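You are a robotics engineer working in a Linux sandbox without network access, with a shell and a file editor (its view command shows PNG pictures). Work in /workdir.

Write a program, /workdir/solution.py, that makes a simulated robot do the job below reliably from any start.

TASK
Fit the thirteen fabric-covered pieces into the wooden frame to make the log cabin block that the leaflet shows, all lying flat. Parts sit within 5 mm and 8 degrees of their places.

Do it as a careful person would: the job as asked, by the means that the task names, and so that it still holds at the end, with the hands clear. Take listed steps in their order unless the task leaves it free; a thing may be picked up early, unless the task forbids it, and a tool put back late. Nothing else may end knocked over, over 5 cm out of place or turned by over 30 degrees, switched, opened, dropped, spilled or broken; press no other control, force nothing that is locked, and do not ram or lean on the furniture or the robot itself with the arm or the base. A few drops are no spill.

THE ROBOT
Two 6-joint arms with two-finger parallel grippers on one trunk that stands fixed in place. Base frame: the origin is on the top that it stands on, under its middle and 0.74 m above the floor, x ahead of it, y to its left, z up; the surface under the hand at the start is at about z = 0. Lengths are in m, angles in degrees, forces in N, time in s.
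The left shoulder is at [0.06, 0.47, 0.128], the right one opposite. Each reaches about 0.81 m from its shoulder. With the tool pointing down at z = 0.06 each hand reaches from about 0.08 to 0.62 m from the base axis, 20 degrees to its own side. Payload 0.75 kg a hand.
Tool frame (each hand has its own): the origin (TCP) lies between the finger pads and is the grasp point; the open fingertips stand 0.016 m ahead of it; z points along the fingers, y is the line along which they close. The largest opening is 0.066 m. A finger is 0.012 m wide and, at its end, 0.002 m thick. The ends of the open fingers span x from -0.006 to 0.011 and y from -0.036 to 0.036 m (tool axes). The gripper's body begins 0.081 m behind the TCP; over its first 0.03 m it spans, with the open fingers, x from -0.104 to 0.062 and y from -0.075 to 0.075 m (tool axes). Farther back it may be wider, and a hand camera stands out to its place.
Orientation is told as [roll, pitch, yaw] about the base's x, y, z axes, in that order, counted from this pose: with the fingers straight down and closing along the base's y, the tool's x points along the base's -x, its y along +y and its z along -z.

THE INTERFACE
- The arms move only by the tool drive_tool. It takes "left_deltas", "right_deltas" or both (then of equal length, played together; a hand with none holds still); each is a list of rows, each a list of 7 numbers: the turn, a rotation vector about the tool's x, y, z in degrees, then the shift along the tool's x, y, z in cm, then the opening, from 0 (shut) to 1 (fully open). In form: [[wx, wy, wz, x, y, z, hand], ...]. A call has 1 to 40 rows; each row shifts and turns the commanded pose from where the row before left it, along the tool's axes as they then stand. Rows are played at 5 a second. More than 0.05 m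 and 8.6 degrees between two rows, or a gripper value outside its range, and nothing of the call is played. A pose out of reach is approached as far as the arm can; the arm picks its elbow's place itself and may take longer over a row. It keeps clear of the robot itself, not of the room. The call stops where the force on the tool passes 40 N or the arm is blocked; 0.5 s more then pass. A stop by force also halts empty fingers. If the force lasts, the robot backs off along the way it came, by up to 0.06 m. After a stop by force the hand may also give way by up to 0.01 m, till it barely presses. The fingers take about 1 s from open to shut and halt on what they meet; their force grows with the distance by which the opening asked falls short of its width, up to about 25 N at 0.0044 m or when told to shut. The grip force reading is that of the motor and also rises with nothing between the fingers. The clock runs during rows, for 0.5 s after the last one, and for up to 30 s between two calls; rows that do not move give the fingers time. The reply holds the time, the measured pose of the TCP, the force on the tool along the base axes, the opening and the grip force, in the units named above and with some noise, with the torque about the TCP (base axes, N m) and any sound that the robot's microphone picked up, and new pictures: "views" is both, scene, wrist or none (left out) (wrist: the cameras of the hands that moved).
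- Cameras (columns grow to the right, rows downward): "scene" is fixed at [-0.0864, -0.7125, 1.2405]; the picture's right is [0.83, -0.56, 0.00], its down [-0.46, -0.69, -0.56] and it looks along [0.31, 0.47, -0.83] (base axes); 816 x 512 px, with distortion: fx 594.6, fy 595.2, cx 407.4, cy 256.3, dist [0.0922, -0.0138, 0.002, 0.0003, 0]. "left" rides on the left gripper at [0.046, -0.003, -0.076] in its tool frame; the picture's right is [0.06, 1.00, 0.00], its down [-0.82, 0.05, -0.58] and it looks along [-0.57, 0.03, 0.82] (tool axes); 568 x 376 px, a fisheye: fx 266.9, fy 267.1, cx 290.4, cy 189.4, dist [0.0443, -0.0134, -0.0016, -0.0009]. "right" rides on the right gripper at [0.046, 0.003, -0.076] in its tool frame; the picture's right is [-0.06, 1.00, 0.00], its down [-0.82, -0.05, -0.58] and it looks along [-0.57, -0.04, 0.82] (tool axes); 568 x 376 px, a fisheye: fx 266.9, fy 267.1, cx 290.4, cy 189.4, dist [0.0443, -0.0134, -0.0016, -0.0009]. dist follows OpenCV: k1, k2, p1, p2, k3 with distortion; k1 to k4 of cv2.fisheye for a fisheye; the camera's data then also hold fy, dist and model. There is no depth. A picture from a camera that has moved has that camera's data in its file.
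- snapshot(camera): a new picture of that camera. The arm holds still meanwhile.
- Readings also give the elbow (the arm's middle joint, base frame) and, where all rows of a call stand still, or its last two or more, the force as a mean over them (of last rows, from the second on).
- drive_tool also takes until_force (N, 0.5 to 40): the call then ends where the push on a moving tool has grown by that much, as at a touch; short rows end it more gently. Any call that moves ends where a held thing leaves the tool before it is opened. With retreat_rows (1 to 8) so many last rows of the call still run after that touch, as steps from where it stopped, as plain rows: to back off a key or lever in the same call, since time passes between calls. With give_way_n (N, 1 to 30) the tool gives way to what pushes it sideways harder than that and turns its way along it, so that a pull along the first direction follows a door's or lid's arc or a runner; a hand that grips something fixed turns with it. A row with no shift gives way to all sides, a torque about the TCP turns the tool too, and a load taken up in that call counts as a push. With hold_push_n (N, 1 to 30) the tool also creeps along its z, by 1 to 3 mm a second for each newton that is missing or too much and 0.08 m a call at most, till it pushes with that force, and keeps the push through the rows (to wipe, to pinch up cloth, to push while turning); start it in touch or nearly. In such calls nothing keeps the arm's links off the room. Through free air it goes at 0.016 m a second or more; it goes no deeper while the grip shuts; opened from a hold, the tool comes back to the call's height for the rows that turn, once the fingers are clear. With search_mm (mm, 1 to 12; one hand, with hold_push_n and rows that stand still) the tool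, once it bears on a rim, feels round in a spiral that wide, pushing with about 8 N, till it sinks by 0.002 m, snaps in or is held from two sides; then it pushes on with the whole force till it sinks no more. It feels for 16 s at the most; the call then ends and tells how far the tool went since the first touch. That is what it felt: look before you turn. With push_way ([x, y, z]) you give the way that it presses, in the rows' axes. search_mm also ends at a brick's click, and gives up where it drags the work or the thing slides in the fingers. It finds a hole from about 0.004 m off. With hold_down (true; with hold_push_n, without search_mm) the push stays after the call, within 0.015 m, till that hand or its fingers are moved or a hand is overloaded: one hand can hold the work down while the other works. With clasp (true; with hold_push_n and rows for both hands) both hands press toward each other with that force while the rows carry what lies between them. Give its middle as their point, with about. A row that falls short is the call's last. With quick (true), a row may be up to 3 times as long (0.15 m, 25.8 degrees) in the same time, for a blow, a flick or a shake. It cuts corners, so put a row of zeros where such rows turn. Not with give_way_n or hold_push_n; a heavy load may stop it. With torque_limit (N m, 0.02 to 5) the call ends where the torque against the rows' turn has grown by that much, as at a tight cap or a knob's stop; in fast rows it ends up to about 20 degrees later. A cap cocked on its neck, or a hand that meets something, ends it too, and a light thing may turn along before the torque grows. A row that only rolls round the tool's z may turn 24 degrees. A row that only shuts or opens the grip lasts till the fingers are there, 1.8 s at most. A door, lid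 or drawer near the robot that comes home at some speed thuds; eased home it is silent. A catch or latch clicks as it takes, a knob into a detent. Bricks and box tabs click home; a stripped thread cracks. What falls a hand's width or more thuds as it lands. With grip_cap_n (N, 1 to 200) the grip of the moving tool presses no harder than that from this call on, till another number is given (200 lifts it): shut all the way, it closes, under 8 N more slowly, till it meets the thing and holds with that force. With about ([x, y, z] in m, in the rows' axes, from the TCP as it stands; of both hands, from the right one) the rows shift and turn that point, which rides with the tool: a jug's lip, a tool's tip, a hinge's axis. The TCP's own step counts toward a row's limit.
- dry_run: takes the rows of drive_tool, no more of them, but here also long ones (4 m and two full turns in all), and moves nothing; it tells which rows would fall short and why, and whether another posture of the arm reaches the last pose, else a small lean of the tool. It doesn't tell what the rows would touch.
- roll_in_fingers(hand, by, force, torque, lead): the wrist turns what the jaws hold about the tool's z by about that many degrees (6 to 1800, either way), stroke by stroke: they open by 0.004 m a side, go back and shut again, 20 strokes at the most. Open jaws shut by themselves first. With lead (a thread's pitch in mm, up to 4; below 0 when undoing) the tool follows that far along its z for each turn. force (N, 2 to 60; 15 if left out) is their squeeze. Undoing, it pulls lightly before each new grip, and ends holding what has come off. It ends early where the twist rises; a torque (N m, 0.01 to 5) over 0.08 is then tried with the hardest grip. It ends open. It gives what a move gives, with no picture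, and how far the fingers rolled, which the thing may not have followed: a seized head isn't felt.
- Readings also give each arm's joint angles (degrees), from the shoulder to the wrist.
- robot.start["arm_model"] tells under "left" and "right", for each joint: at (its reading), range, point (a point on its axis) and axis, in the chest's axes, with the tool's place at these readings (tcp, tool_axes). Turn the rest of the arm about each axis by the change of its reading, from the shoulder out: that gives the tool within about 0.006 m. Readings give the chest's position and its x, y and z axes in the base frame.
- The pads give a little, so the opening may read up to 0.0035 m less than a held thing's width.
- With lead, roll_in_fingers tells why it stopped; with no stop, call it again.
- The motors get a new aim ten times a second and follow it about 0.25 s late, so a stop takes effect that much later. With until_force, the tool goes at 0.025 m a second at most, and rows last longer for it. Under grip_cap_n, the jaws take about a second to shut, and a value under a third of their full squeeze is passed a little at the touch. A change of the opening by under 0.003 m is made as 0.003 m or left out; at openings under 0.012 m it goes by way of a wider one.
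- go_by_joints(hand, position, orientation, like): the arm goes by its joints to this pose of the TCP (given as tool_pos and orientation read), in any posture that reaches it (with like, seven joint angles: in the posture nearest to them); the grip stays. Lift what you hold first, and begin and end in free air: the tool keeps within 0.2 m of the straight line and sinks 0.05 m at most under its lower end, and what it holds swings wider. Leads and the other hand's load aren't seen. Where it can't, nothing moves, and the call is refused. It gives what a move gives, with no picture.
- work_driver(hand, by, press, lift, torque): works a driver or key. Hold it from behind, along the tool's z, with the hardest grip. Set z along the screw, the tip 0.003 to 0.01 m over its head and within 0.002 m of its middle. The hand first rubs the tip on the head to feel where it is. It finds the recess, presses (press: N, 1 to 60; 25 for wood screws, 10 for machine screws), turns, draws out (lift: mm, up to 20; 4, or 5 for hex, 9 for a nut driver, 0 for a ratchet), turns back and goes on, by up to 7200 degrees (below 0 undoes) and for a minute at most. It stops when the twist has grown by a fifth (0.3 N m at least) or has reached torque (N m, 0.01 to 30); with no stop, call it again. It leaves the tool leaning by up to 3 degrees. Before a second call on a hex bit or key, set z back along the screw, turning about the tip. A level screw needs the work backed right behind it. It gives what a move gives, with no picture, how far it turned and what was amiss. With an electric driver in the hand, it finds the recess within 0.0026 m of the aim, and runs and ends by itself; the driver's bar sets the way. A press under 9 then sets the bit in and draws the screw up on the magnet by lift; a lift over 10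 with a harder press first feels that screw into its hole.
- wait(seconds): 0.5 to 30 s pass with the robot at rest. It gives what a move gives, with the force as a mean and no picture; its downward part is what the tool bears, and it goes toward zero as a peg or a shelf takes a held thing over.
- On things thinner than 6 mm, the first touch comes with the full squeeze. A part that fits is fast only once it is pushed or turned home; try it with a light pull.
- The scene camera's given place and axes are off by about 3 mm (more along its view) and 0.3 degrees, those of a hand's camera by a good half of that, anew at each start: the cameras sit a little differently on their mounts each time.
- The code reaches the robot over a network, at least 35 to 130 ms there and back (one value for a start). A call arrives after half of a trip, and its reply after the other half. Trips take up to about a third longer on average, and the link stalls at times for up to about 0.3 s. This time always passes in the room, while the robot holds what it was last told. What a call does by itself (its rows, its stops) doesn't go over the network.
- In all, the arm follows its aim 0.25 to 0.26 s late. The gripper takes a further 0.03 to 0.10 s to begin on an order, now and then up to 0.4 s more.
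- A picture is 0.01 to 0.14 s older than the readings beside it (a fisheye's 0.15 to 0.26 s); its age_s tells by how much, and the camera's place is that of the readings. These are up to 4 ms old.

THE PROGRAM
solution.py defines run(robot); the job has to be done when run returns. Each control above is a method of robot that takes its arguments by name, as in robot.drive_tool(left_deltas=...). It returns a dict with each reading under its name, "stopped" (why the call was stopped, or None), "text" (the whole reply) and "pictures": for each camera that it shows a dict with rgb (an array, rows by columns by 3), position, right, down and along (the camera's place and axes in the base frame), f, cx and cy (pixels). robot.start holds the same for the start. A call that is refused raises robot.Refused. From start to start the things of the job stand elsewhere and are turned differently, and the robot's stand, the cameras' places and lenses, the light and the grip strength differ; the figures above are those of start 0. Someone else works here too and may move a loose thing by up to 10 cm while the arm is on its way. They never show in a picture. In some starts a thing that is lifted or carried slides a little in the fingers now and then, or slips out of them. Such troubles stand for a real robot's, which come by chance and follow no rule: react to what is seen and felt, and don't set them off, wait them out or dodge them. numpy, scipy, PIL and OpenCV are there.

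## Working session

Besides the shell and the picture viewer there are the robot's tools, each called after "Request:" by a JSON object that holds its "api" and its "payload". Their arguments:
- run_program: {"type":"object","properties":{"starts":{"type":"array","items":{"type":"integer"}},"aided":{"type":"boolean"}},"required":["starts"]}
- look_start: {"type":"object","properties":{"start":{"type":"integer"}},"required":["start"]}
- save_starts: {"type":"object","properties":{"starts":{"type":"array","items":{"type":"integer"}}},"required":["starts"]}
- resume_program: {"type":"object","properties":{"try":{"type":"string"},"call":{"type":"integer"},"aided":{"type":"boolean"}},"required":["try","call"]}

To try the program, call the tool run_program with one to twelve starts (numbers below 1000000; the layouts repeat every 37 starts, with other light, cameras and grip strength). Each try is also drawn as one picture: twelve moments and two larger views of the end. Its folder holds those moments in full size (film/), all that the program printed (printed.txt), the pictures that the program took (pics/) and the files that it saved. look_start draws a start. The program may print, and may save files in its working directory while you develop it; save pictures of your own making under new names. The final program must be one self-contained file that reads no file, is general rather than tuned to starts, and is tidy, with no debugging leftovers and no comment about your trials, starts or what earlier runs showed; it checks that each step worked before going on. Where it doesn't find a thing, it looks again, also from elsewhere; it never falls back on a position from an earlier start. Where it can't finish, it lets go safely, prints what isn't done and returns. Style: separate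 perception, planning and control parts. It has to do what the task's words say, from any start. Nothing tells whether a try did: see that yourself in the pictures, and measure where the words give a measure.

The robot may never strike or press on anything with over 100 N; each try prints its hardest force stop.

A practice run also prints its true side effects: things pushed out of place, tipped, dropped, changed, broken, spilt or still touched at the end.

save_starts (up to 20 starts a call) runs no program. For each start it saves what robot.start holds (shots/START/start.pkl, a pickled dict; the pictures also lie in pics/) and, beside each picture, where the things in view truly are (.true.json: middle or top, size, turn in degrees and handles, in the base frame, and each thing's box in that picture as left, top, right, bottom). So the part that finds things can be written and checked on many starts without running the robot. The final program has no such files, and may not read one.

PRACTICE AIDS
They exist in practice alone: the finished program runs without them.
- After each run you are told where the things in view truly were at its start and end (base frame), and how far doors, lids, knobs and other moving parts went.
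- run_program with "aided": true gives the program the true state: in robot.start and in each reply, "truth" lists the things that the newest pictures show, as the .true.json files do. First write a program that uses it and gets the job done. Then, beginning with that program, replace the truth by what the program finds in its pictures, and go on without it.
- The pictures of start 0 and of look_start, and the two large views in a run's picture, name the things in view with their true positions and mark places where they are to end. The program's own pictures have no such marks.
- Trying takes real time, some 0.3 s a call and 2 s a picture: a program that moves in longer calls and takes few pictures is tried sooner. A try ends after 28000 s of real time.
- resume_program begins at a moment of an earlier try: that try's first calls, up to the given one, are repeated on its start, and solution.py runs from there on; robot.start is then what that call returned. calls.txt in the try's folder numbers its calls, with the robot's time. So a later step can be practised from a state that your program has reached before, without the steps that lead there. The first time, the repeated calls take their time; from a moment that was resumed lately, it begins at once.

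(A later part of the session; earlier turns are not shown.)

```bash
cd /workdir && cat src/a_geom.py src/b_cam.py src/c_colour.py
```

```text
"""Fits the thirteen pieces of a log cabin block into their frame.

All poses are 4x4 matrices in the axes of the cutting mat's printed grid. The
hand cameras locate themselves on that grid, which corrects the arms' readings.
"""
import itertools
from dataclasses import dataclass

import cv2
import numpy as np
from scipy.spatial import cKDTree
from scipy.spatial.transform import Rotation

MM = 0.001
DEG = np.pi / 180
X, Y, Z = np.eye(3)

GRID_PITCH = 25.4 * MM
GRID_HEIGHT = 0.6 * MM
CELL = 25 * MM
PIECE_HEIGHT = 20 * MM
BOARD_HEIGHT = 6 * MM
FRAME_OUTER = 211 * MM
FRAME_INNER = 176 * MM
FRAME_HEIGHT = 20 * MM
FRAME_FLOOR = 10 * MM
FINGERTIP = 16 * MM
FULL_OPENING = 66 * MM


# ---------------------------------------------------------------------------
# Geometry
# ---------------------------------------------------------------------------

def turn(vector):
    return cv2.Rodrigues(np.asarray(vector, float))[0]


def turn_vector(matrix):
    return Rotation.from_matrix(matrix).as_rotvec()


def pose(position=(0, 0, 0), axes=np.eye(3)):
    result = np.eye(4)
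    result[:3, :3] = axes
    result[:3, 3] = position
    return result


def inverse(a):
    return pose(-a[:3, :3].T @ a[:3, 3], a[:3, :3].T)


def transform(a, points):
    return np.asarray(points) @ a[:3, :3].T + a[:3, 3]


def difference(a, b):
    """The shift and the turn, along the common axes, that take pose b to pose a."""
    return np.r_[a[:3, 3] - b[:3, 3], turn_vector(a[:3, :3] @ b[:3, :3].T)]


def nudged(a, step):
    return pose(a[:3, 3] + step[:3], turn(step[3:]) @ a[:3, :3])


def shifted(a, shift):
    return pose(a[:3, 3] + shift, a[:3, :3])


def at_height(a, height):
    return shifted(a, Z * (height - a[2, 3]))


def flat_pose(x, y, z, yaw):
    return pose((x, y, z), turn(Z * yaw))


def turned_about(a, quarters):
    return a @ pose(axes=turn(Z * quarters * np.pi / 2))


def flattened(a):
    return flat_pose(*a[:2, 3], 0, yaw_of(a))


def yaw_of(a):
    return np.arctan2(a[1, 0], a[0, 0])


def tilt_of(a):
    return np.arccos(min(1.0, abs(a[2, 2])))


def wrapped(value, period=2 * np.pi):
    return (value + period / 2) % period - period / 2


def unit(vectors):
    return vectors / (np.linalg.norm(vectors, axis=-1, keepdims=True) + 1e-12)


# ---------------------------------------------------------------------------
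# Perception: cameras and the mat's grid
# ---------------------------------------------------------------------------

class View:
    """A hand camera's fisheye picture and the pose it was taken from."""

    def __init__(self, picture):
        axes = np.column_stack([picture["right"], picture["down"], picture["along"]])
        self.pose = pose(picture["position"], Rotation.from_matrix(axes).as_matrix())
        self.focal = np.array([picture["f"], picture["fy"]])
        self.centre = np.array([picture["cx"], picture["cy"]])
        self.lens = np.r_[np.asarray(picture["dist"])[::-1], 1.0]
        self.rgb = np.ascontiguousarray(picture["rgb"], np.uint8)
        self.smooth = cv2.GaussianBlur(self.rgb.astype(np.float32), (0, 0), 0.7)
        self.materials = self.open = None

    def project(self, points):
        local = (np.asarray(points) - self.pose[:3, 3]) @ self.pose[:3, :3]
        radius = np.hypot(local[..., 0], local[..., 1]) + 1e-12
        angle = np.minimum(np.arctan2(radius, local[..., 2]), 1.5)
        scale = angle * np.polyval(self.lens, angle ** 2) / radius
        return local[..., :2] * scale[..., None] * self.focal + self.centre

    def rays(self, pixels):
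        plane = (np.asarray(pixels, float) - self.centre) / self.focal
        radius = np.linalg.norm(plane, axis=-1, keepdims=True) + 1e-12
        angle = radius
        for _ in range(6):
            angle = radius / np.polyval(self.lens, angle ** 2)
        local = np.concatenate([plane * np.sin(angle) / radius, np.cos(angle)], -1)
        return local @ self.pose[:3, :3].T

    def mask_fingers(self, mount, gap):
        """Marks what the fingers hide. mount: the camera's pose in the tool's axes."""
        height, width = self.rgb.shape[:2]
        pixels = np.dstack(np.meshgrid(np.arange(0, width, 2), np.arange(0, height, 2)))
        rays, (x, y, z) = self.rays(pixels) @ self.pose[:3, :3] @ mount[:3, :3].T, mount[:3, 3]
        behind = np.maximum(-rays[..., 0], 1e-3)
        near_side, far_side = (np.abs(y + rays[..., 1] * (x - face) / behind) - gap / 2 for face in (7 * MM, -5 * MM))
        depth = z + rays[..., 2] * (x - 7 * MM) / behind
        fingers = (far_side > -1.2 * MM) & (depth < FINGERTIP + 7 * MM - 0.62 * np.clip(near_side, 0, 55 * MM))
        rim = np.linalg.norm((pixels - self.centre) / self.focal, axis=-1) > 1.08
        self.open = cv2.resize((~(fingers | rim)).astype(np.uint8), (width, height), interpolation=cv2.INTER_NEAREST)
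        self.open[:3] = self.open[-3:] = self.open[:, :3] = self.open[:, -3:] = 0

    def shows(self, pixels):
        column, row = (np.clip(np.rint(pixels[..., k]), 0, self.open.shape[1 - k] - 1).astype(int) for k in (0, 1))
        return self.open[row, column] > 0


def sample(image, pixels):
    pixels = pixels.astype(np.float32)
    return cv2.remap(image, pixels[..., 0], pixels[..., 1], cv2.INTER_LINEAR, borderMode=cv2.BORDER_REPLICATE)


def mat_mask(rgb):
    red, green, blue = np.moveaxis(cv2.medianBlur(rgb, 7) + np.float32(4), -1, 0)
    mat = (green > 1.12 * red) & (green > 1.04 * blue) & (green > 40)
    return cv2.erode(mat.astype(np.uint8), np.ones((5, 5), np.uint8)) > 0


def grid_line_points(rgb):
    """Pixels on the mat's printed lines, and each line's direction there."""
    light = cv2.GaussianBlur(np.log(rgb[..., :2].sum(-1, np.float32) + 8), (0, 0), 1.2)
    gx, gy = (cv2.Sobel(light, cv2.CV_32F, *order) / 8 for order in ((1, 0), (0, 1)))
    xx, yy, xy = (cv2.Sobel(light, cv2.CV_32F, *order) / 4 for order in ((2, 0), (0, 2), (1, 1)))
    spread = np.hypot((xx - yy) / 2, xy)
    across, along = (xx + yy) / 2 - spread, (xx + yy) / 2 + spread
    angle = 0.5 * np.arctan2(-2 * xy, yy - xx)
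    normal = np.dstack([np.cos(angle), np.sin(angle)])
    crest = -normal * ((gx * normal[..., 0] + gy * normal[..., 1]) / np.minimum(across, -1e-6))[..., None]
    ridge = mat_mask(rgb) & (across < -0.004) & (np.abs(along) < -0.4 * across) & (np.abs(crest).max(-1) <= 0.5)
    ridge[:4] = ridge[-4:] = ridge[:, :4] = ridge[:, -4:] = False
    pixels = np.argwhere(ridge)[:, ::-1] + crest[ridge]
    if len(pixels) < 100:
        return pixels[:0], pixels[:0]
    weight = (ridge * -across).astype(np.float32)
    cos, sin = (cv2.GaussianBlur(weight * f(2 * angle), (0, 0), 2)[ridge] for f in (np.cos, np.sin))
    angle = 0.5 * np.arctan2(sin, cos)
    way = np.c_[-np.sin(angle), np.cos(angle)]
    tree = cKDTree(pixels)
    straight, ends = np.ones(len(pixels), bool), []
    for reach in (6, -6):
        miss, other = tree.query(pixels + reach * way)
        straight &= (miss < 1.2) & (np.abs((way[other] * way).sum(1)) > 0.95)
        ends.append(pixels[other])
    return pixels[straight], unit(ends[0] - ends[1])[straight]


def square_to_grid(planes):
    """The turn that lays the lines' viewing planes along x and y, and the axis that crosses each line."""
    total = np.eye(3)
    for scale in (0.12, 0.08, 0.05, 0.035, 0.025, 0.02, 0.02):
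        normals = planes @ total.T
        crossing = (np.abs(normals[:, 1]) > np.abs(normals[:, 0])).astype(int)
        way = np.eye(3)[1 - crossing]
        miss, slope = (normals * way).sum(1), np.cross(normals, way)
        weighted = slope.T / (1 + (miss / scale) ** 2) ** 2
        total = turn(-np.linalg.solve(weighted @ slope + 0.05 * np.eye(3), weighted @ miss)) @ total
    return total, crossing, np.abs(miss) < 0.12


def grid_phase(rays, crossing, height):
    """The tilt and the position at which the lines repeat most nearly at the grid's pitch."""
    thin = slice(None, None, max(1, len(rays) // 300))
    rays, crossing = rays[thin], crossing[thin]
    heights = height + np.arange(-20, 20, 2) * MM
    best = (-1, None, None)
    for tilt in itertools.product(np.arange(-1.6, 1.7, 0.8) * DEG, repeat=2):
        tilted = turn(np.r_[tilt, 0])
        turned = rays @ tilted.T
        slope = turned[np.arange(len(rays)), crossing] / -turned[:, 2]
        waves = np.exp(2j * np.pi / GRID_PITCH * np.outer(heights, slope)) @ np.eye(2)[crossing]
        strength = np.abs(waves).sum(1)
        k = strength.argmax()
        if strength[k] > best[0]:
            best = strength[k], tilted, np.r_[-np.angle(waves[k]) / (2 * np.pi) * GRID_PITCH, heights[k]]
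    return best[1:]


def locate_on_grid(view):
    """The camera's pose and its covariance, in the grid cell nearest to view.pose; None if the grid is unclear."""
    pixels, way = grid_line_points(view.rgb)
    rays = view.rays(pixels)
    steep = rays[:, 2] < -0.45
    if steep.sum() < 100:
        return None
    rays = rays[steep]
    total, crossing, fits = square_to_grid(unit(np.cross(rays, view.rays(pixels + way / 2)[steep])))
    rays, crossing = rays[fits], crossing[fits]
    if len(rays) < 100:
        return None
    tilt, place = grid_phase(rays @ total.T, crossing, view.pose[2, 3])
    total, index = tilt @ total, np.arange(len(rays))
    for scale in (3, 2, 1.2, 0.8, 0.6, 0.5, 0.5, 0.5):
        turned = rays @ total.T
        reach = -place[2] / turned[:, 2:]
        line = np.round((place + turned * reach)[index, crossing] / GRID_PITCH) * GRID_PITCH
        planes = unit(np.eye(3)[crossing] * place[2] + np.outer(line - place[crossing], Z))
        miss = (planes * turned).sum(1) * view.focal[0]
        slope = np.c_[planes / reach, np.cross(turned, planes)] * view.focal[0]
        weighted = slope.T / (1 + (miss / scale) ** 2) ** 2
        information = weighted @ slope + 1e-3 * np.eye(6)
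        step = -np.linalg.solve(information, weighted @ miss)
        place, total = place + step[:3], turn(step[3:]) @ total
    if np.mean(np.abs(miss) < 0.8) < 0.78:
        return None
    place[:2] = view.pose[:2, 3] + wrapped(place[:2] - view.pose[:2, 3], GRID_PITCH)
    return pose(place + Z * GRID_HEIGHT, total @ view.pose[:3, :3]), np.linalg.inv(information)


# ---------------------------------------------------------------------------
# Perception: materials and outlines
# ---------------------------------------------------------------------------

# Hue and its tolerance in degrees, and the least saturation, in log chroma about white.
HUES = {"blue": (127, 18, 0.19), "purple": (58, 9, 0.3), "pink": (31, 18, 0.12), "red": (1, 10, 0.2),
        "teal": (180, 14, 0.13), "yellow": (-85, 16, 0.37), "wood": (-77, 34, 0.11), "rail": (-29, 14, 0.16),
        "mat": (-140, 26, 0.2)}
WHITE_IN_PRINT = ("pink", "teal", "red")
WHITE_OVER_MAT = np.array([0.29, 0.0, 0.18])


def ramp(value, zero, one):
    return np.clip((value - zero) / (one - zero), 0, 1).astype(np.float32)


def mat_colour(rgb):
    """The mat's log colour, which serves as the camera's white balance; None if too little of it shows."""
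    mat = mat_mask(rgb)
    return np.median(np.log(rgb[mat] + 4.0), 0) if mat.sum() > 4000 else None


def material_maps(rgb, mat):
    """For each material, how much each pixel looks like it, from 0 to 1."""
    log = np.log(cv2.GaussianBlur(rgb.astype(np.float32), (0, 0), 0.7) + 4) - mat.astype(np.float32)
    light = log.mean(-1)
    red, green, blue = np.moveaxis(log - WHITE_OVER_MAT.astype(np.float32), -1, 0)
    saturation, hue = np.hypot(red - green, blue - green), np.arctan2(blue - green, red - green) / DEG
    lit = ramp(light, -1.3, -0.9)
    maps = {name: lit * ramp(saturation, 0.7 * least, 1.3 * least) * ramp(np.abs(wrapped(hue - aim, 360)), width + 3, width - 3)
            for name, (aim, width, least) in HUES.items()}
    maps["white"] = ramp(saturation + 0.04 * ramp(light, 0.1, 0.4), 0.16, 0.1) * ramp(light, -0.35, 0.05)
    maps["wood"] *= 1 - maps["yellow"]
    maps["ground"], maps["light"] = np.maximum(maps["mat"], maps["wood"]), 1.5 * light
    return maps


@dataclass
class Box:
    pose: np.ndarray
    size: np.ndarray
    material: str
    marks: np.ndarray = None

    def edge_points(self, spacing):
        """Points along the twelve edges, and the edges' directions."""
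        points, ways = [], []
        for axis in range(3):
            length = self.size[axis] - 5 * MM
            steps = np.linspace(-length / 2, length / 2, max(2, round(length / spacing) + 1))
            for signs in itertools.product((-0.5, 0.5), repeat=2):
                middle = np.insert(signs, axis, 0) * self.size
                points.append(middle + np.outer(steps, np.eye(3)[axis]))
                ways.append(np.tile(np.eye(3)[axis], (len(steps), 1)))
        return transform(self.pose, np.vstack(points)), np.vstack(ways) @ self.pose[:3, :3].T

    def entry(self, origin, rays):
        """How far each ray goes before it enters the box (infinite if it misses), and the axis of that face."""
        origin, rays = transform(inverse(self.pose), origin), rays @ self.pose[:3, :3] + 1e-12
        first, second = (-self.size / 2 - origin) / rays, (self.size / 2 - origin) / rays
        near, leave = np.minimum(first, second), np.maximum(first, second).min(-1)
        enter = near.max(-1)
        return np.where((enter < leave) & (enter > 0), enter, np.inf), near.argmax(-1)

    def distance(self, points):
        outside = np.abs(transform(inverse(self.pose), points)) - self.size / 2
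        return np.linalg.norm(np.maximum(outside, 0), axis=-1) + np.minimum(outside.max(-1), 0)

    def placed(self, parent):
        return Box(parent @ self.pose, self.size, self.material, self.marks)


def pattern_marks(view, box):
    """Where the print on a box's top changes colour: points, and steps of 1 mm toward its main colour, in the box's axes."""
    pitch = 0.5 * MM
    x, y = (np.arange(-half + MM, half - MM, pitch) for half in box.size[:2] / 2)
    points = np.stack(np.broadcast_arrays(x[None], y[:, None], box.size[2] / 2), -1)
    pixels = view.project(transform(box.pose, points))
    colour, main = sample(view.smooth, pixels), cv2.GaussianBlur(sample(view.materials[box.material], pixels), (0, 0), 1.5)
    rise = np.dstack([cv2.Sobel(main, cv2.CV_32F, *order) for order in ((1, 0), (0, 1))] + [0 * main])
    edges = (cv2.Canny(colour.astype(np.uint8), 40, 80) > 0) & (np.linalg.norm(rise, axis=-1) > 0.7) & view.shows(pixels)
    edges[:3] = edges[-3:] = edges[:, :3] = edges[:, -3:] = False
    marks = np.stack([points[edges], unit(rise[edges]) * MM], 1)
    return marks[np.random.default_rng(0).permutation(len(marks))[:int(box.size[0] / MM)]]


def cast(view, pixels, boxes):
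    """The material first met behind each pixel, whether its face points up, and its distance."""
    rays = view.rays(pixels)
    material, upward, distance = np.full(len(rays), "ground", "U8"), np.zeros(len(rays)), np.full(len(rays), 9.0)
    for box in boxes:
        reach, face = box.entry(view.pose[:3, 3], rays)
        nearer = reach < distance
        material[nearer], upward[nearer], distance[nearer] = box.material, np.abs(box.pose[2, face[nearer]]), reach[nearer]
    return material, upward > 0.7, distance


class Outline:
    """The borders between materials, and the creases, that a group of boxes would show in a view."""

    def __init__(self, view, boxes, where, others, spacing):
        self.view = view
        boxes = [box.placed(where) for box in boxes]
        points, ways = (np.vstack(part) for part in zip(*(box.edge_points(spacing) for box in boxes)))
        pixels = view.project(points)
        normals = unit(view.project(points + ways * MM) - pixels)[:, ::-1] * (1, -1)
        probes = pixels + np.array([0, -0.5, 0.5, -3.5, 3.5])[:, None, None] * normals
        material, top, distance = (part.reshape(5, -1) for part in cast(view, probes.reshape(-1, 2), [*boxes, *others]))
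        seen = view.shows(pixels) & (distance[0] > np.linalg.norm(points - view.pose[:3, 3], axis=1) - MM)
        border = material[1] != material[2]
        keep = seen & (border | (top[1] != top[2])) & (material[1:3] == material[3:]).all(0)
        trust = np.where((top[1:3] != top[3:]).any(0), 0.1, np.where(border & (top[1] | top[2]), 1, 0.4))
        sides = np.where(border, material[1:3], np.where(top[1:3], "light", ""))
        parts = [(points[keep], normals[keep], sides[:, keep].T, trust[keep], np.zeros(keep.sum(), bool))]
        parts += [self.printed(box) for box in boxes if box.marks is not None]
        points, self.normals, self.sides, self.trust, self.is_mark = (np.concatenate(part) for part in zip(*parts))
        self.pixels = view.project(points)
        moves = [transform(nudged(where, step) @ inverse(where), points) for step in np.eye(6) * 1e-5]
        self.slope = np.array([((view.project(move) - self.pixels) * self.normals).sum(1) for move in moves]).T / 1e-5

    def printed(self, box):
        points, steps = box.marks[:, 0], box.marks[:, 1]
        pixels, inward, beside = (self.view.project(transform(box.pose, points + step)) for step in (0, steps, np.cross(Z, steps)))
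        normals = unit(beside - pixels)[:, ::-1] * (1, -1)
        scale = ((pixels - inward) * normals).sum(1)
        keep = self.view.shows(pixels) & (np.abs(scale) > 0.9)
        count = keep.sum()
        return (transform(box.pose, points[keep]), (normals * np.sign(scale)[:, None])[keep],
                np.tile([box.material, ""], (count, 1)), np.ones(count), np.ones(count, bool))

    def across(self, offsets):
        return self.pixels[:, None] + self.normals[:, None] * offsets[:, None]

    def step_profile(self, reach, width):
        """For each point and whole-pixel offset, how well the materials change there as they should."""
        pixels = self.across(np.arange(-reach - width + 0.5, reach + width))
        maps, before = self.view.materials, np.zeros(pixels.shape[:2], np.float32)
        white = sample(maps["white"], pixels) * ~self.is_mark[:, None]
        for names, sign in zip(self.sides.T, (1, -1)):
            for name in set(names) - {""}:
                rows = names == name
                likeness = sample(maps[name], pixels[rows])
                before[rows] += sign * (np.maximum(likeness, 0.6 * white[rows]) if name in WHITE_IN_PRINT else likeness)
        total = np.pad(np.cumsum(before, 1), ((0, 0), (1, 0)))
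        return np.clip((2 * total[:, width:-width] - total[:, :-2 * width] - total[:, 2 * width:]) / width, -0.5, 1)

    def measure(self):
        """For each point: the offset of the sharpest change of colour, its weight, its say, and whether it is as foretold."""
        steps = np.arange(-3, 3.1, 0.5)
        colours = sample(self.view.smooth, self.across(steps))
        change = colours[:, -3:].mean(1) - colours[:, :3].mean(1)
        rate = np.einsum("nkc,nc->nk", colours[:, 2:] - colours[:, :-2], unit(change))
        rate = np.maximum(rate - 0.5 * rate.max(1, keepdims=True), 0) + 1e-6
        offsets = rate @ steps[1:-1] / rate.sum(1)
        match = ramp(self.step_profile(1, 3).max(1), 0.05, 0.4)
        weight = self.trust * match * ramp(np.linalg.norm(change, axis=1), 10, 40)
        return offsets, weight, self.trust, (match > 0.5) & (np.abs(offsets) < 1.2)


@dataclass
class Fit:
    pose: np.ndarray
    covariance: np.ndarray
    quality: float
    support: float


def search_outlines(outlines, spread, offset, rng):
    """The step that best lays the outlines on the pictures' borders, by the cross-entropy method."""
    reach, prior = 24, np.linalg.inv(spread)
    profile = np.vstack([outline.step_profile(reach, 4) for outline in outlines])
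    slope, trust = np.vstack([outline.slope for outline in outlines]), np.concatenate([outline.trust for outline in outlines])
    mean, scatter, index = offset, spread * 1.5, np.arange(len(slope))
    for _ in range(7):
        steps = mean + rng.standard_normal((1200, 6)) @ np.linalg.cholesky(scatter).T
        column = np.clip(np.rint(steps @ slope.T) + reach, 0, 2 * reach).astype(int)
        score = 80 * profile[index, column] @ trust / trust.sum() - 0.5 * (((steps - offset) @ prior) * (steps - offset)).sum(1)
        best = steps[np.argsort(-score)[:40]]
        mean, scatter = best.mean(0), 1.3 * np.cov(best.T) + 1e-3 * spread
    return mean


def on_table(shift, angle):
    """The spread of a thing that stands flat on the table."""
    return [shift, shift, 0.2 * MM, 0.1 * DEG, 0.1 * DEG, angle]


def fit_boxes(views, boxes, guess, spread, others=(), spacing=2.5 * MM):
    """Fits the pose of a rigid group of boxes. spread: the guess's deviations along its own axes."""
    own_axes = np.kron(np.eye(2), guess[:3, :3])
    spread = own_axes @ np.diag(np.square(spread)) @ own_axes.T
    prior, rng, where = np.linalg.inv(spread), np.random.default_rng(0), guess
    for scale in (None, None, 2.0, 1.0, 0.7, 0.7):
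        around = [box.placed(where @ inverse(guess)) for box in others]
        outlines = [Outline(view, boxes, where, around, spacing) for view in views]
        outlines = [outline for outline in outlines if len(outline.trust) >= 8]
        if not outlines:
            return Fit(guess, spread, 0.0, 0)
        if scale is None:
            where = nudged(where, search_outlines(outlines, spread, difference(guess, where), rng))
            continue
        offsets, weight, say, agrees = (np.concatenate(part) for part in zip(*(outline.measure() for outline in outlines)))
        slope = np.vstack([outline.slope for outline in outlines])
        weighted = slope.T * 2 * weight / (1 + (offsets / scale) ** 2)
        covariance = np.linalg.inv(weighted @ slope + prior)
        where = nudged(where, covariance @ (weighted @ offsets + prior @ difference(guess, where)))
    return Fit(where, covariance, say @ agrees / max(say.sum(), 10), weight @ agrees)
```

```bash
cd /workdir && cat src/d_block.py src/e_model.py
```

```text
# ---------------------------------------------------------------------------
# Perception: the frame, the leaflet and the pieces
# ---------------------------------------------------------------------------

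@dataclass(eq=False)
class Piece:
    """A piece of the block. Its slot's x runs along it toward the piece before it; its y points outward."""

    fabric: str
    cells: int
    slot: np.ndarray
    pose: np.ndarray = None
    marks: np.ndarray = None
    fitted: bool = False
    missed_at: tuple = ()

    def __str__(self):
        return f"{self.fabric} {self.cells}-cell piece"

    @property
    def length(self):
        return self.cells * CELL

    @property
    def turns(self):
        """The quarter turns that leave its shape the same."""
        return range(0, 4, 1 if self.cells == 1 else 2)

    @property
    def box(self):
        """Its visible shape, without the rounding of its edges."""
        return Box(np.eye(4), np.array([self.length - MM, CELL - MM, PIECE_HEIGHT]), self.fabric, self.marks)

    @property
    def slot_box(self):
        return Box(self.slot, np.array([self.length, CELL, PIECE_HEIGHT]), self.fabric)


def log_cabin():
    """The leaflet's block in its order: three rings from the outside in (far, left, near, right), then the centre."""
    height, pieces = FRAME_FLOOR + PIECE_HEIGHT / 2, []
    for ring, fabrics in zip((3, 2, 1), (("blue", "pink"), ("purple", "yellow"), ("teal", "white"))):
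        for side, (shorter, along) in enumerate(((0, 0), (1, -0.5), (1, -0.5), (2, 0))):
            slot = flat_pose(0, 0, height, (side - 1) * np.pi / 2) @ pose((along * CELL, ring * CELL, 0))
            pieces.append(Piece(fabrics[side // 2], 2 * ring + 1 - shorter, slot))
    return pieces + [Piece("red", 1, flat_pose(0, 0, height, -np.pi / 2))]


def frame_boxes():
    rail = np.array([(FRAME_OUTER - FRAME_INNER) / 2, FRAME_OUTER, FRAME_HEIGHT])
    middle = pose(((FRAME_OUTER + FRAME_INNER) / 4, 0, FRAME_HEIGHT / 2))
    floor = Box(pose(Z * FRAME_FLOOR / 2), np.array([FRAME_INNER, FRAME_INNER, FRAME_FLOOR]), "wood")
    return [floor] + [Box(flat_pose(0, 0, 0, side * np.pi / 2) @ middle, rail, "rail") for side in range(4)]


LEAFLET_SIZE = np.array([0.004, 0.42, 0.297])
LEAFLET_PANEL = Box(pose(axes=turn(Y * 28 * DEG)) @ pose(Z * LEAFLET_SIZE[2] / 2), LEAFLET_SIZE, "white")
LEAFLET_STAND = Box(pose((0.13, 0, 0.06)), np.array([0.12, 0.42, 0.12]), "white")
MAST = [Box(pose(Z * 0.015), np.array([0.11, 0.11, 0.03]), "white"), Box(pose(Z * 0.1), np.array([0.07, 0.07, 0.2]), "white")]




class TopMap:
    """What several views show of each material, as seen from straight above at the height of the pieces' tops."""

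    PITCH = 2.5 * MM

    def __init__(self, views, hidden_by=()):
        x, y = np.arange(-0.12, 0.74, self.PITCH), np.arange(-0.8, 0.8, self.PITCH)
        self.points = np.stack(np.broadcast_arrays(x[None], y[:, None], PIECE_HEIGHT + BOARD_HEIGHT / 2), -1)
        totals, weights = dict.fromkeys([*HUES, "white"], 0), 0
        for view in views:
            pixels, offsets = view.project(self.points), self.points - view.pose[:3, 3]
            distance, rays = np.linalg.norm(offsets, axis=-1), unit(offsets)
            seen = view.shows(pixels) & (rays[..., 2] < -0.45)
            for box in hidden_by:
                seen &= box.entry(view.pose[:3, 3], rays)[0] > distance + 20 * MM
            samples = {name: sample(view.materials[name], pixels) for name in totals}
            weight = (seen * (rays[..., 2] * 0.3 / distance) ** 4 * np.clip(sum(samples.values()), 0.2, 1)).astype(np.float32)
            totals, weights = {name: totals[name] + weight * samples[name] for name in totals}, weights + weight
        self.materials = {name: total / (weights + 1e-4) for name, total in totals.items()}

    def mean(self, image, yaw, middle, size):
        """At each spot, the image's mean over a rectangle that lies at middle in axes turned by yaw."""
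        half = int((np.abs(middle) + np.divide(size, 2)).sum() / self.PITCH) + 1
        spots = np.dstack(np.meshgrid(*[np.arange(-half, half + 1) * self.PITCH] * 2)) @ turn(Z * yaw)[:2, :2]
        kernel = ramp(np.abs(spots - middle) - np.divide(size, 2), self.PITCH / 2, -self.PITCH / 2).prod(-1)
        return cv2.filter2D(image, -1, kernel / kernel.sum(), borderType=cv2.BORDER_CONSTANT)

    def peaks(self, score, yaws, count=1):
        """The score and pose at the highest peaks of score(yaw)."""
        scores = np.array([score(yaw) for yaw in yaws])
        best = scores.max(0)
        spots = np.argwhere(best == cv2.dilate(best, np.ones((9, 9), np.uint8)))
        spots = spots[np.argsort(-best[tuple(spots.T)])[:count]]
        return [(best[row, column], flat_pose(*self.points[row, column, :2], 0, yaws[scores[:, row, column].argmax()]))
                for row, column in spots]


def best_views(views, where, count):
    """The views that show a place most squarely and most fully."""
    points = transform(where, list(itertools.product((-CELL, 0, CELL), (-CELL, 0, CELL), (0,))))

    def worth(view):
        offset = where[:3, 3] - view.pose[:3, 3]
        return view.shows(view.project(points)).mean() * -offset[2] / (offset @ offset)

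    return sorted(views, key=worth, reverse=True)[:count]


def find_frame(views, boxes):
    """The frame's pose, its x pointing away from the robot; None if it doesn't show."""
    top = TopMap(views)
    rail, width = top.materials["rail"], (FRAME_OUTER - FRAME_INNER) / 2

    def score(yaw):
        sides = [top.mean(rail, yaw + side * np.pi / 2, (FRAME_OUTER / 2 - width / 2, 0), (width, FRAME_OUTER)) for side in range(4)]
        return np.mean(sides, 0) + np.min(sides, 0) - top.mean(rail, yaw, (0, 0), (FRAME_INNER - CELL,) * 2)

    guess = top.peaks(score, np.arange(-45, 45, 5) * DEG)[0][1]
    fit = fit_boxes(best_views(views, guess, 3), boxes, guess, on_table(5 * MM, 2 * DEG), spacing=5 * MM)
    note("find frame", fit=fit)
    return flattened(fit.pose) if fit.quality > 0.4 else None


def find_leaflet(views, frame):
    """The pose of the leaflet's lower edge behind the frame; None if it doesn't show."""
    top = TopMap(views)
    paper, mat, width = top.materials["white"], top.materials["mat"], LEAFLET_SIZE[1]
    behind = top.points[..., 0] > frame[0, 3] + FRAME_OUTER / 4

    def score(yaw):
        edge = top.mean(paper - mat, yaw, (CELL / 2, 0), (CELL, width)) + top.mean(mat - paper, yaw, (-CELL / 2, 0), (CELL, width))
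        return behind * (edge + sum(top.mean(mat, yaw, (CELL, way * (width + 2 * CELL) / 2), (2 * CELL, CELL)) for way in (1, -1)) / 4)

    guess = top.peaks(score, np.arange(-30, 31, 3) * DEG)[0][1] @ pose(X * 15 * MM)
    fit = fit_boxes(best_views(views, guess, 4), [LEAFLET_PANEL], guess, on_table(10 * MM, 2 * DEG), spacing=10 * MM)
    note("find leaflet", fit=fit)
    return flattened(fit.pose) if fit.quality > 0.3 else None


def coverage(views, piece, where, others):
    """How evenly the piece's fabric covers its cells there, less how far it goes on beyond them."""
    middles = [(along - (piece.cells - 1) / 2, 0, 0) for along in (*range(piece.cells), -1, piece.cells)]
    middles += [(0, -1, 0), (0, 1, 0)] * (piece.cells == 1)
    spots = np.array(list(itertools.product(*[np.linspace(-9, 9, 7) * MM] * 2, [PIECE_HEIGHT / 2])))
    points = transform(where, spots + np.array(middles)[:, None] * CELL)
    total, count = 0, 0
    for view in views:
        pixels, rays = view.project(points), unit(points[piece.cells:] - view.pose[:3, 3])
        counted = view.shows(pixels)
        for box in [piece.box.placed(where), *others]:
            if box.material == piece.fabric or (piece.fabric == "white" and box.material in WHITE_IN_PRINT):
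                counted[piece.cells:] &= np.isinf(box.entry(view.pose[:3, 3], rays)[0])
        total, count = total + (counted * sample(view.materials[piece.fabric], pixels)).sum(1), count + counted.sum(1)
    inside, beyond = np.split(total / np.maximum(count, 10), [piece.cells])
    return (inside.min() - beyond.max()) / max(inside.mean(), 0.4)


def best_fit(views, piece, guesses, spread, others):
    near = [box for box in others if box.distance(guesses[0][:3, 3]) < piece.length / 2 + 2 * CELL]
    return max((fit_boxes(views, [piece.box], guess, spread, near) for guess in guesses), key=lambda fit: fit.support * fit.quality)


def fit_lying(views, piece, guess, others=()):
    """Fits a piece that lies near a guess. A square whose print is not known is tried at three turns."""
    angles = (0, 30 * DEG, -30 * DEG) if piece.cells == 1 and piece.marks is None else (0,)
    spread = np.r_[5 * MM, 5 * MM, 3 * MM, np.array([7, min(8, 16 / piece.cells), 5 if piece.cells > 2 else 8]) * DEG]
    return best_fit(views, piece, [guess @ pose(axes=turn(Z * angle)) for angle in angles], spread, others)


def fit_held(view, piece, guess, others):
    """Fits a piece between the fingers, where it may have slid along or tipped."""
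    spread = [2.5 * MM, MM, 2 * MM, 0.4 * DEG, 3 * DEG, 0.7 * DEG]
    fit = best_fit([view], piece, [guess], spread, others)
    if fit.quality < 0.75:
        slides = itertools.product(np.array([0, -7, 7]) * MM, np.array([0, -9, 9]) * DEG)
        wider = best_fit([view], piece, [guess @ pose(X * along, turn(Y * tip)) for along, tip in slides], np.multiply(spread, 1.3), others)
        fit = wider if wider.quality > fit.quality + 0.05 else fit
    return fit


def piece_candidates(top, views, piece, taken):
    """The worth and pose of the places, clear of the boxes that are taken, that look like the piece."""
    cloth = cv2.morphologyEx(top.materials["yellow"], cv2.MORPH_OPEN, np.ones((15, 15), np.uint8))
    cloth = cv2.morphologyEx(cloth, cv2.MORPH_CLOSE, np.ones((61, 61), np.uint8))
    fabric = top.materials[piece.fabric] * (1 - 0.9 * cv2.dilate(cloth, np.ones((5, 5), np.uint8)))
    for box in taken:
        if box.material == piece.fabric or box.size[2] > CELL or (piece.fabric == "white" and box.material != "wood"):
            fabric[box.distance(top.points) < 2 * MM] = 0

    def score(yaw):
        inside = top.mean(fabric, yaw, (0, 0), (piece.length - 4 * MM, CELL - 4 * MM))
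        ends = [top.mean(fabric, yaw, (way * (piece.length / 2 + 10 * MM), 0), (12 * MM, CELL)) for way in (1, -1)]
        sides = [top.mean(fabric, yaw, (0, way * (CELL / 2 + 8 * MM)), (piece.length, 10 * MM)) for way in (1, -1)]
        return inside - (sum(sides) + sum(ends) / 2) / 3 - np.max(sides + ends, 0) / 4

    peaks = top.peaks(score, np.arange(0, 90 if piece.cells == 1 else 180, 6 if piece.cells > 3 else 10) * DEG, 4)
    for height, guess in peaks:
        if height > max(0.05, 0.4 * peaks[0][0]):
            seen_in = best_views(views, guess, 3)
            level = max(ground_height(taken, piece, guess), BOARD_HEIGHT / 2) + PIECE_HEIGHT / 2
            fit = fit_lying(seen_in, piece, at_height(guess, level), taken)
            cover = coverage(seen_in, piece, fit.pose, taken)
            note("candidate", piece=piece, height=height, fit=fit, cover=cover)
            if fit.quality + cover + height > 1.4:
                misses = sum(np.linalg.norm(place - fit.pose[:3, 3]) < 15 * MM for place in piece.missed_at)
                yield fit.quality + cover + height - 0.6 * misses, fit.pose


def top_height(boxes, points):
    """The height of the highest level box under any of the points."""
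    tops = [box.pose[2, 3] + box.size[2] / 2 for box in boxes
            if box.distance(points * (1, 1, 0) + Z * box.pose[2, 3]).min() < 0]
    return max(tops, default=0.0)


def ground_height(boxes, piece, where):
    """The height at which a piece would rest on the boxes, taking the mean of its two halves."""
    half = np.outer(np.linspace(0, piece.length / 2 - 6 * MM, 5), X)
    return np.mean([top_height(boxes, transform(where, way * half)) for way in (1, -1)])


def find_pieces(top, views, pieces, taken):
    """The poses of those pieces that the views show. White is sought last, as other prints hold white too."""
    found = {}
    for white in (False, True):
        boxes = taken + [piece.box.placed(where) for piece, where in found.items()]
        candidates = [(worth, piece, where) for piece in pieces if (piece.fabric == "white") == white
                      for worth, where in piece_candidates(top, views, piece, boxes)]
        for _, piece, where in sorted(candidates, key=lambda candidate: -candidate[0]):
            middles = transform(where, np.outer(np.arange(piece.cells) - (piece.cells - 1) / 2, X * CELL))
            if piece not in found and all(other.box.placed(place).distance(middles).min() > 0 for other, place in found.items()):
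                found[piece] = where
    return found


class Scene:
    """What is known of the things on the table."""

    def __init__(self):
        self.pieces = log_cabin()
        self.frame = self.leaflet = self.top = None

    @property
    def loose(self):
        return [piece for piece in self.pieces if not piece.fitted]

    @property
    def obstacles(self):
        """The things that stand tall."""
        return MAST + [box.placed(self.leaflet) for box in (LEAFLET_PANEL, LEAFLET_STAND) if self.leaflet is not None]

    def block(self, where=np.eye(4)):
        """The frame with the pieces that are fitted."""
        return [box.placed(where) for box in frame_boxes() + [piece.slot_box for piece in self.pieces if piece.fitted]]

    def neighbours(self, piece):
        """The things that lie low, but for this piece."""
        lying = [other for other in self.loose if other is not piece and other.pose is not None]
        return self.block(self.frame) + [other.box.placed(other.pose) for other in lying]

    def slot(self, piece):
        return self.frame @ piece.slot

    def rims(self, piece):
        """The heights around a piece's slot: ahead, behind, outward and inward."""
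        probes = np.array([X * (piece.length + CELL), -X * (piece.length + CELL), Y * 2 * CELL, -Y * 2 * CELL]) / 2
        return [top_height(self.block(), transform(piece.slot, probe[None])) for probe in probes]

    def misfit(self, piece, where):
        """How far a piece lies off its slot: sideways at worst, and upward at its end ahead and its end behind."""
        corners = np.array([(x, y, PIECE_HEIGHT) for x in (piece.length, -piece.length) for y in (CELL, -CELL)]) / 2
        misses = [transform(inverse(self.slot(piece)) @ turned_about(where, quarters), corners) - corners for quarters in piece.turns]
        miss = min(misses, key=np.linalg.norm)
        return np.abs(miss[:, :2]).max(), miss[:2, 2].max(), miss[2:, 2].max()

    def is_inside(self, piece, where):
        """Whether both ends of a piece are down between the walls of its slot."""
        sideways, *rises = self.misfit(piece, where)
        return sideways < 5 * MM and all(FRAME_FLOOR + rise < rim - 3 * MM for rise, rim in zip(rises, self.rims(piece)))

    def is_seated(self, piece):
        return max(self.misfit(piece, piece.pose)) < 3 * MM

    def track_frame(self, views, others=()):
        """Follows small moves of the frame; False if it isn't where it was."""
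        fit = fit_boxes(views, self.block(), self.frame, on_table(3 * MM, DEG), others, 5 * MM)
        note("frame", views=views, fit=fit, boxes=self.block(), others=others, guess=self.frame)
        if fit.quality > 0.45:
            self.frame = flattened(fit.pose)
        return fit.quality > 0.45

    def take_stock(self, views):
        """Finds everything anew; returns whether nothing is missing."""
        frame = find_frame(views, self.block())
        if frame is None:
            return False
        self.frame, leaflet = frame, find_leaflet(views, frame)
        self.leaflet = self.leaflet if leaflet is None else leaflet
        self.top = TopMap(views, self.obstacles)
        for piece in self.loose:
            piece.pose = piece.marks = None
        for piece, where in find_pieces(self.top, views, self.loose, self.obstacles + self.block(frame)).items():
            piece.pose = where
        return self.leaflet is not None and all(piece.pose is not None for piece in self.loose)
# ---------------------------------------------------------------------------
# Arm model: kinematics, and the difference between readings and truth
# ---------------------------------------------------------------------------

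DOWN = np.diag([-1.0, 1.0, -1.0])


def tool_reading(reply, side):
    axes = Rotation.from_euler("xyz", reply[side + "_orientation"], degrees=True).as_matrix()
    return pose(reply[side + "_tool_pos"], axes @ DOWN)


class Kinematics:
    JOINTS = [0, 1, 3, 4, 5, 6]

    def __init__(self, start, side):
        model = start["arm_model"][side]
        chest = pose(start["chest position"], np.array(start["chest axes"]).T)
        self.sign = 1 if side == "left" else -1
        self.rest = np.array(model["at"])[self.JOINTS] * DEG
        self.limits = np.array(model["range"])[self.JOINTS] * DEG
        self.points = transform(chest, model["point"])[self.JOINTS]
        self.axes = unit(np.array(model["axis"])[self.JOINTS] @ chest[:3, :3].T)
        tool = chest @ pose(model["tcp"], np.array(model["tool_axes"]).T)
        self.tool = pose(tool[:3, 3], Rotation.from_matrix(tool[:3, :3]).as_matrix())

    def chain(self, joints):
        """The tool's pose, and a point on and the direction of each joint's axis."""
        total, points, axes = np.eye(4), [], []
        for point, axis, angle in zip(self.points, self.axes, joints - self.rest):
            points.append(transform(total, point))
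            axes.append(total[:3, :3] @ axis)
            turned = turn(axis * angle)
            total = total @ pose(point - turned @ point, turned)
        return total @ self.tool, np.array(points), np.array(axes)

    def forward(self, joints):
        return self.chain(joints)[0]

    def guess(self, tool):
        heading = np.arctan2(self.sign * (self.points[0, 1] - tool[1, 3]), tool[0, 3] - self.points[0, 0])
        roll = wrapped(heading + self.sign * (yaw_of(tool) - np.pi))
        return np.array([heading, 0.3, 1.3, 0, 1.4, roll])

    def solve(self, tool, near=None):
        """Joint angles that put the tool there, or None."""
        joints = self.guess(tool) if near is None else np.array(near)
        for _ in range(25):
            reached, points, axes = self.chain(joints)
            miss = difference(tool, reached)
            if np.abs(miss).max() < 1e-6:
                return joints
            slope = np.c_[np.cross(axes, reached[:3, 3] - points), axes]
            joints += np.clip(np.linalg.solve(slope @ slope.T + 1e-7 * np.eye(6), slope @ miss), -0.4, 0.4)
        return None


class Calibration:
    """Kalman filter over joint offsets, the arm's place on the mat and the camera's seat on the hand."""

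    PRIOR = np.r_[np.array([0.5, 0.25, 0.3, 2, 2, 2]) * DEG,
                  np.array([12, 12, 0.3]) * MM, np.full(3, 0.2 * DEG),
                  np.full(3, 1.5 * MM), np.full(3, 0.2 * DEG)]
    DRIFT = np.array([0.04, 0.04, 0.04, 0.12, 0.12, 0.06]) * DEG
    NOISE = np.r_[np.full(3, 0.15 * MM), np.full(3, 0.04 * DEG)]

    def __init__(self, kinematics, mount):
        self.kinematics, self.given_mount = kinematics, mount
        self.state = np.zeros(len(self.PRIOR))
        self.covariance = np.diag(self.PRIOR ** 2)
        self.last_joints = None

    @property
    def base(self):
        foot = self.kinematics.points[0]
        return nudged(pose(foot), self.state[6:12]) @ pose(-foot)

    @property
    def mount(self):
        return nudged(self.given_mount, self.state[12:])

    def tool(self, joints):
        """Where the tool truly is at these joint readings."""
        return self.base @ self.kinematics.forward(joints + self.state[:6])

    def joints(self, tool, near=None):
        """The joint readings at which the tool is truly there, or None."""
        offsets = self.state[:6]
        joints = self.kinematics.solve(inverse(self.base) @ tool, None if near is None else near + offsets)
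        return None if joints is None else joints - offsets

    def slope(self, joints):
        tool, points, axes = self.kinematics.chain(joints + self.state[:6])
        camera = (tool @ self.mount)[:3, 3]
        zero, eye = np.zeros((3, 3)), np.eye(3)
        lever = np.cross(eye, camera - points[0]).T
        return np.block([[np.cross(axes, camera - points).T, eye, lever, tool[:3, :3], zero],
                         [axes.T, zero, eye, zero, tool[:3, :3]]])

    def update(self, joints, camera, covariance):
        """Takes in a measured camera pose; False if it contradicts what is known, even allowing for a load."""
        travel = 0 if self.last_joints is None else np.abs(joints - self.last_joints).max()
        self.last_joints, before = joints, self.state
        for drift, limit in ((np.clip(travel / (20 * DEG), 0.3, 1), 30), (10, 60)):
            known = self.covariance + np.diag(np.r_[self.DRIFT ** 2 * drift, np.zeros(12)])
            for _ in range(3):
                slope = self.slope(joints)
                miss = difference(camera, self.tool(joints) @ self.mount) + slope @ (self.state - before)
                weight = np.linalg.inv(slope @ known @ slope.T + covariance + np.diag(self.NOISE ** 2))
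                gain = known @ slope.T @ weight
                self.state = before + gain @ miss
            if miss @ weight @ miss < limit:
                self.covariance = known - gain @ slope @ known
                return True
            self.state = before
        self.covariance[:6, :6] += np.diag(self.DRIFT ** 2) * 4
        return False

    def shift_origin(self, shift):
        self.state[6:9] += shift
```

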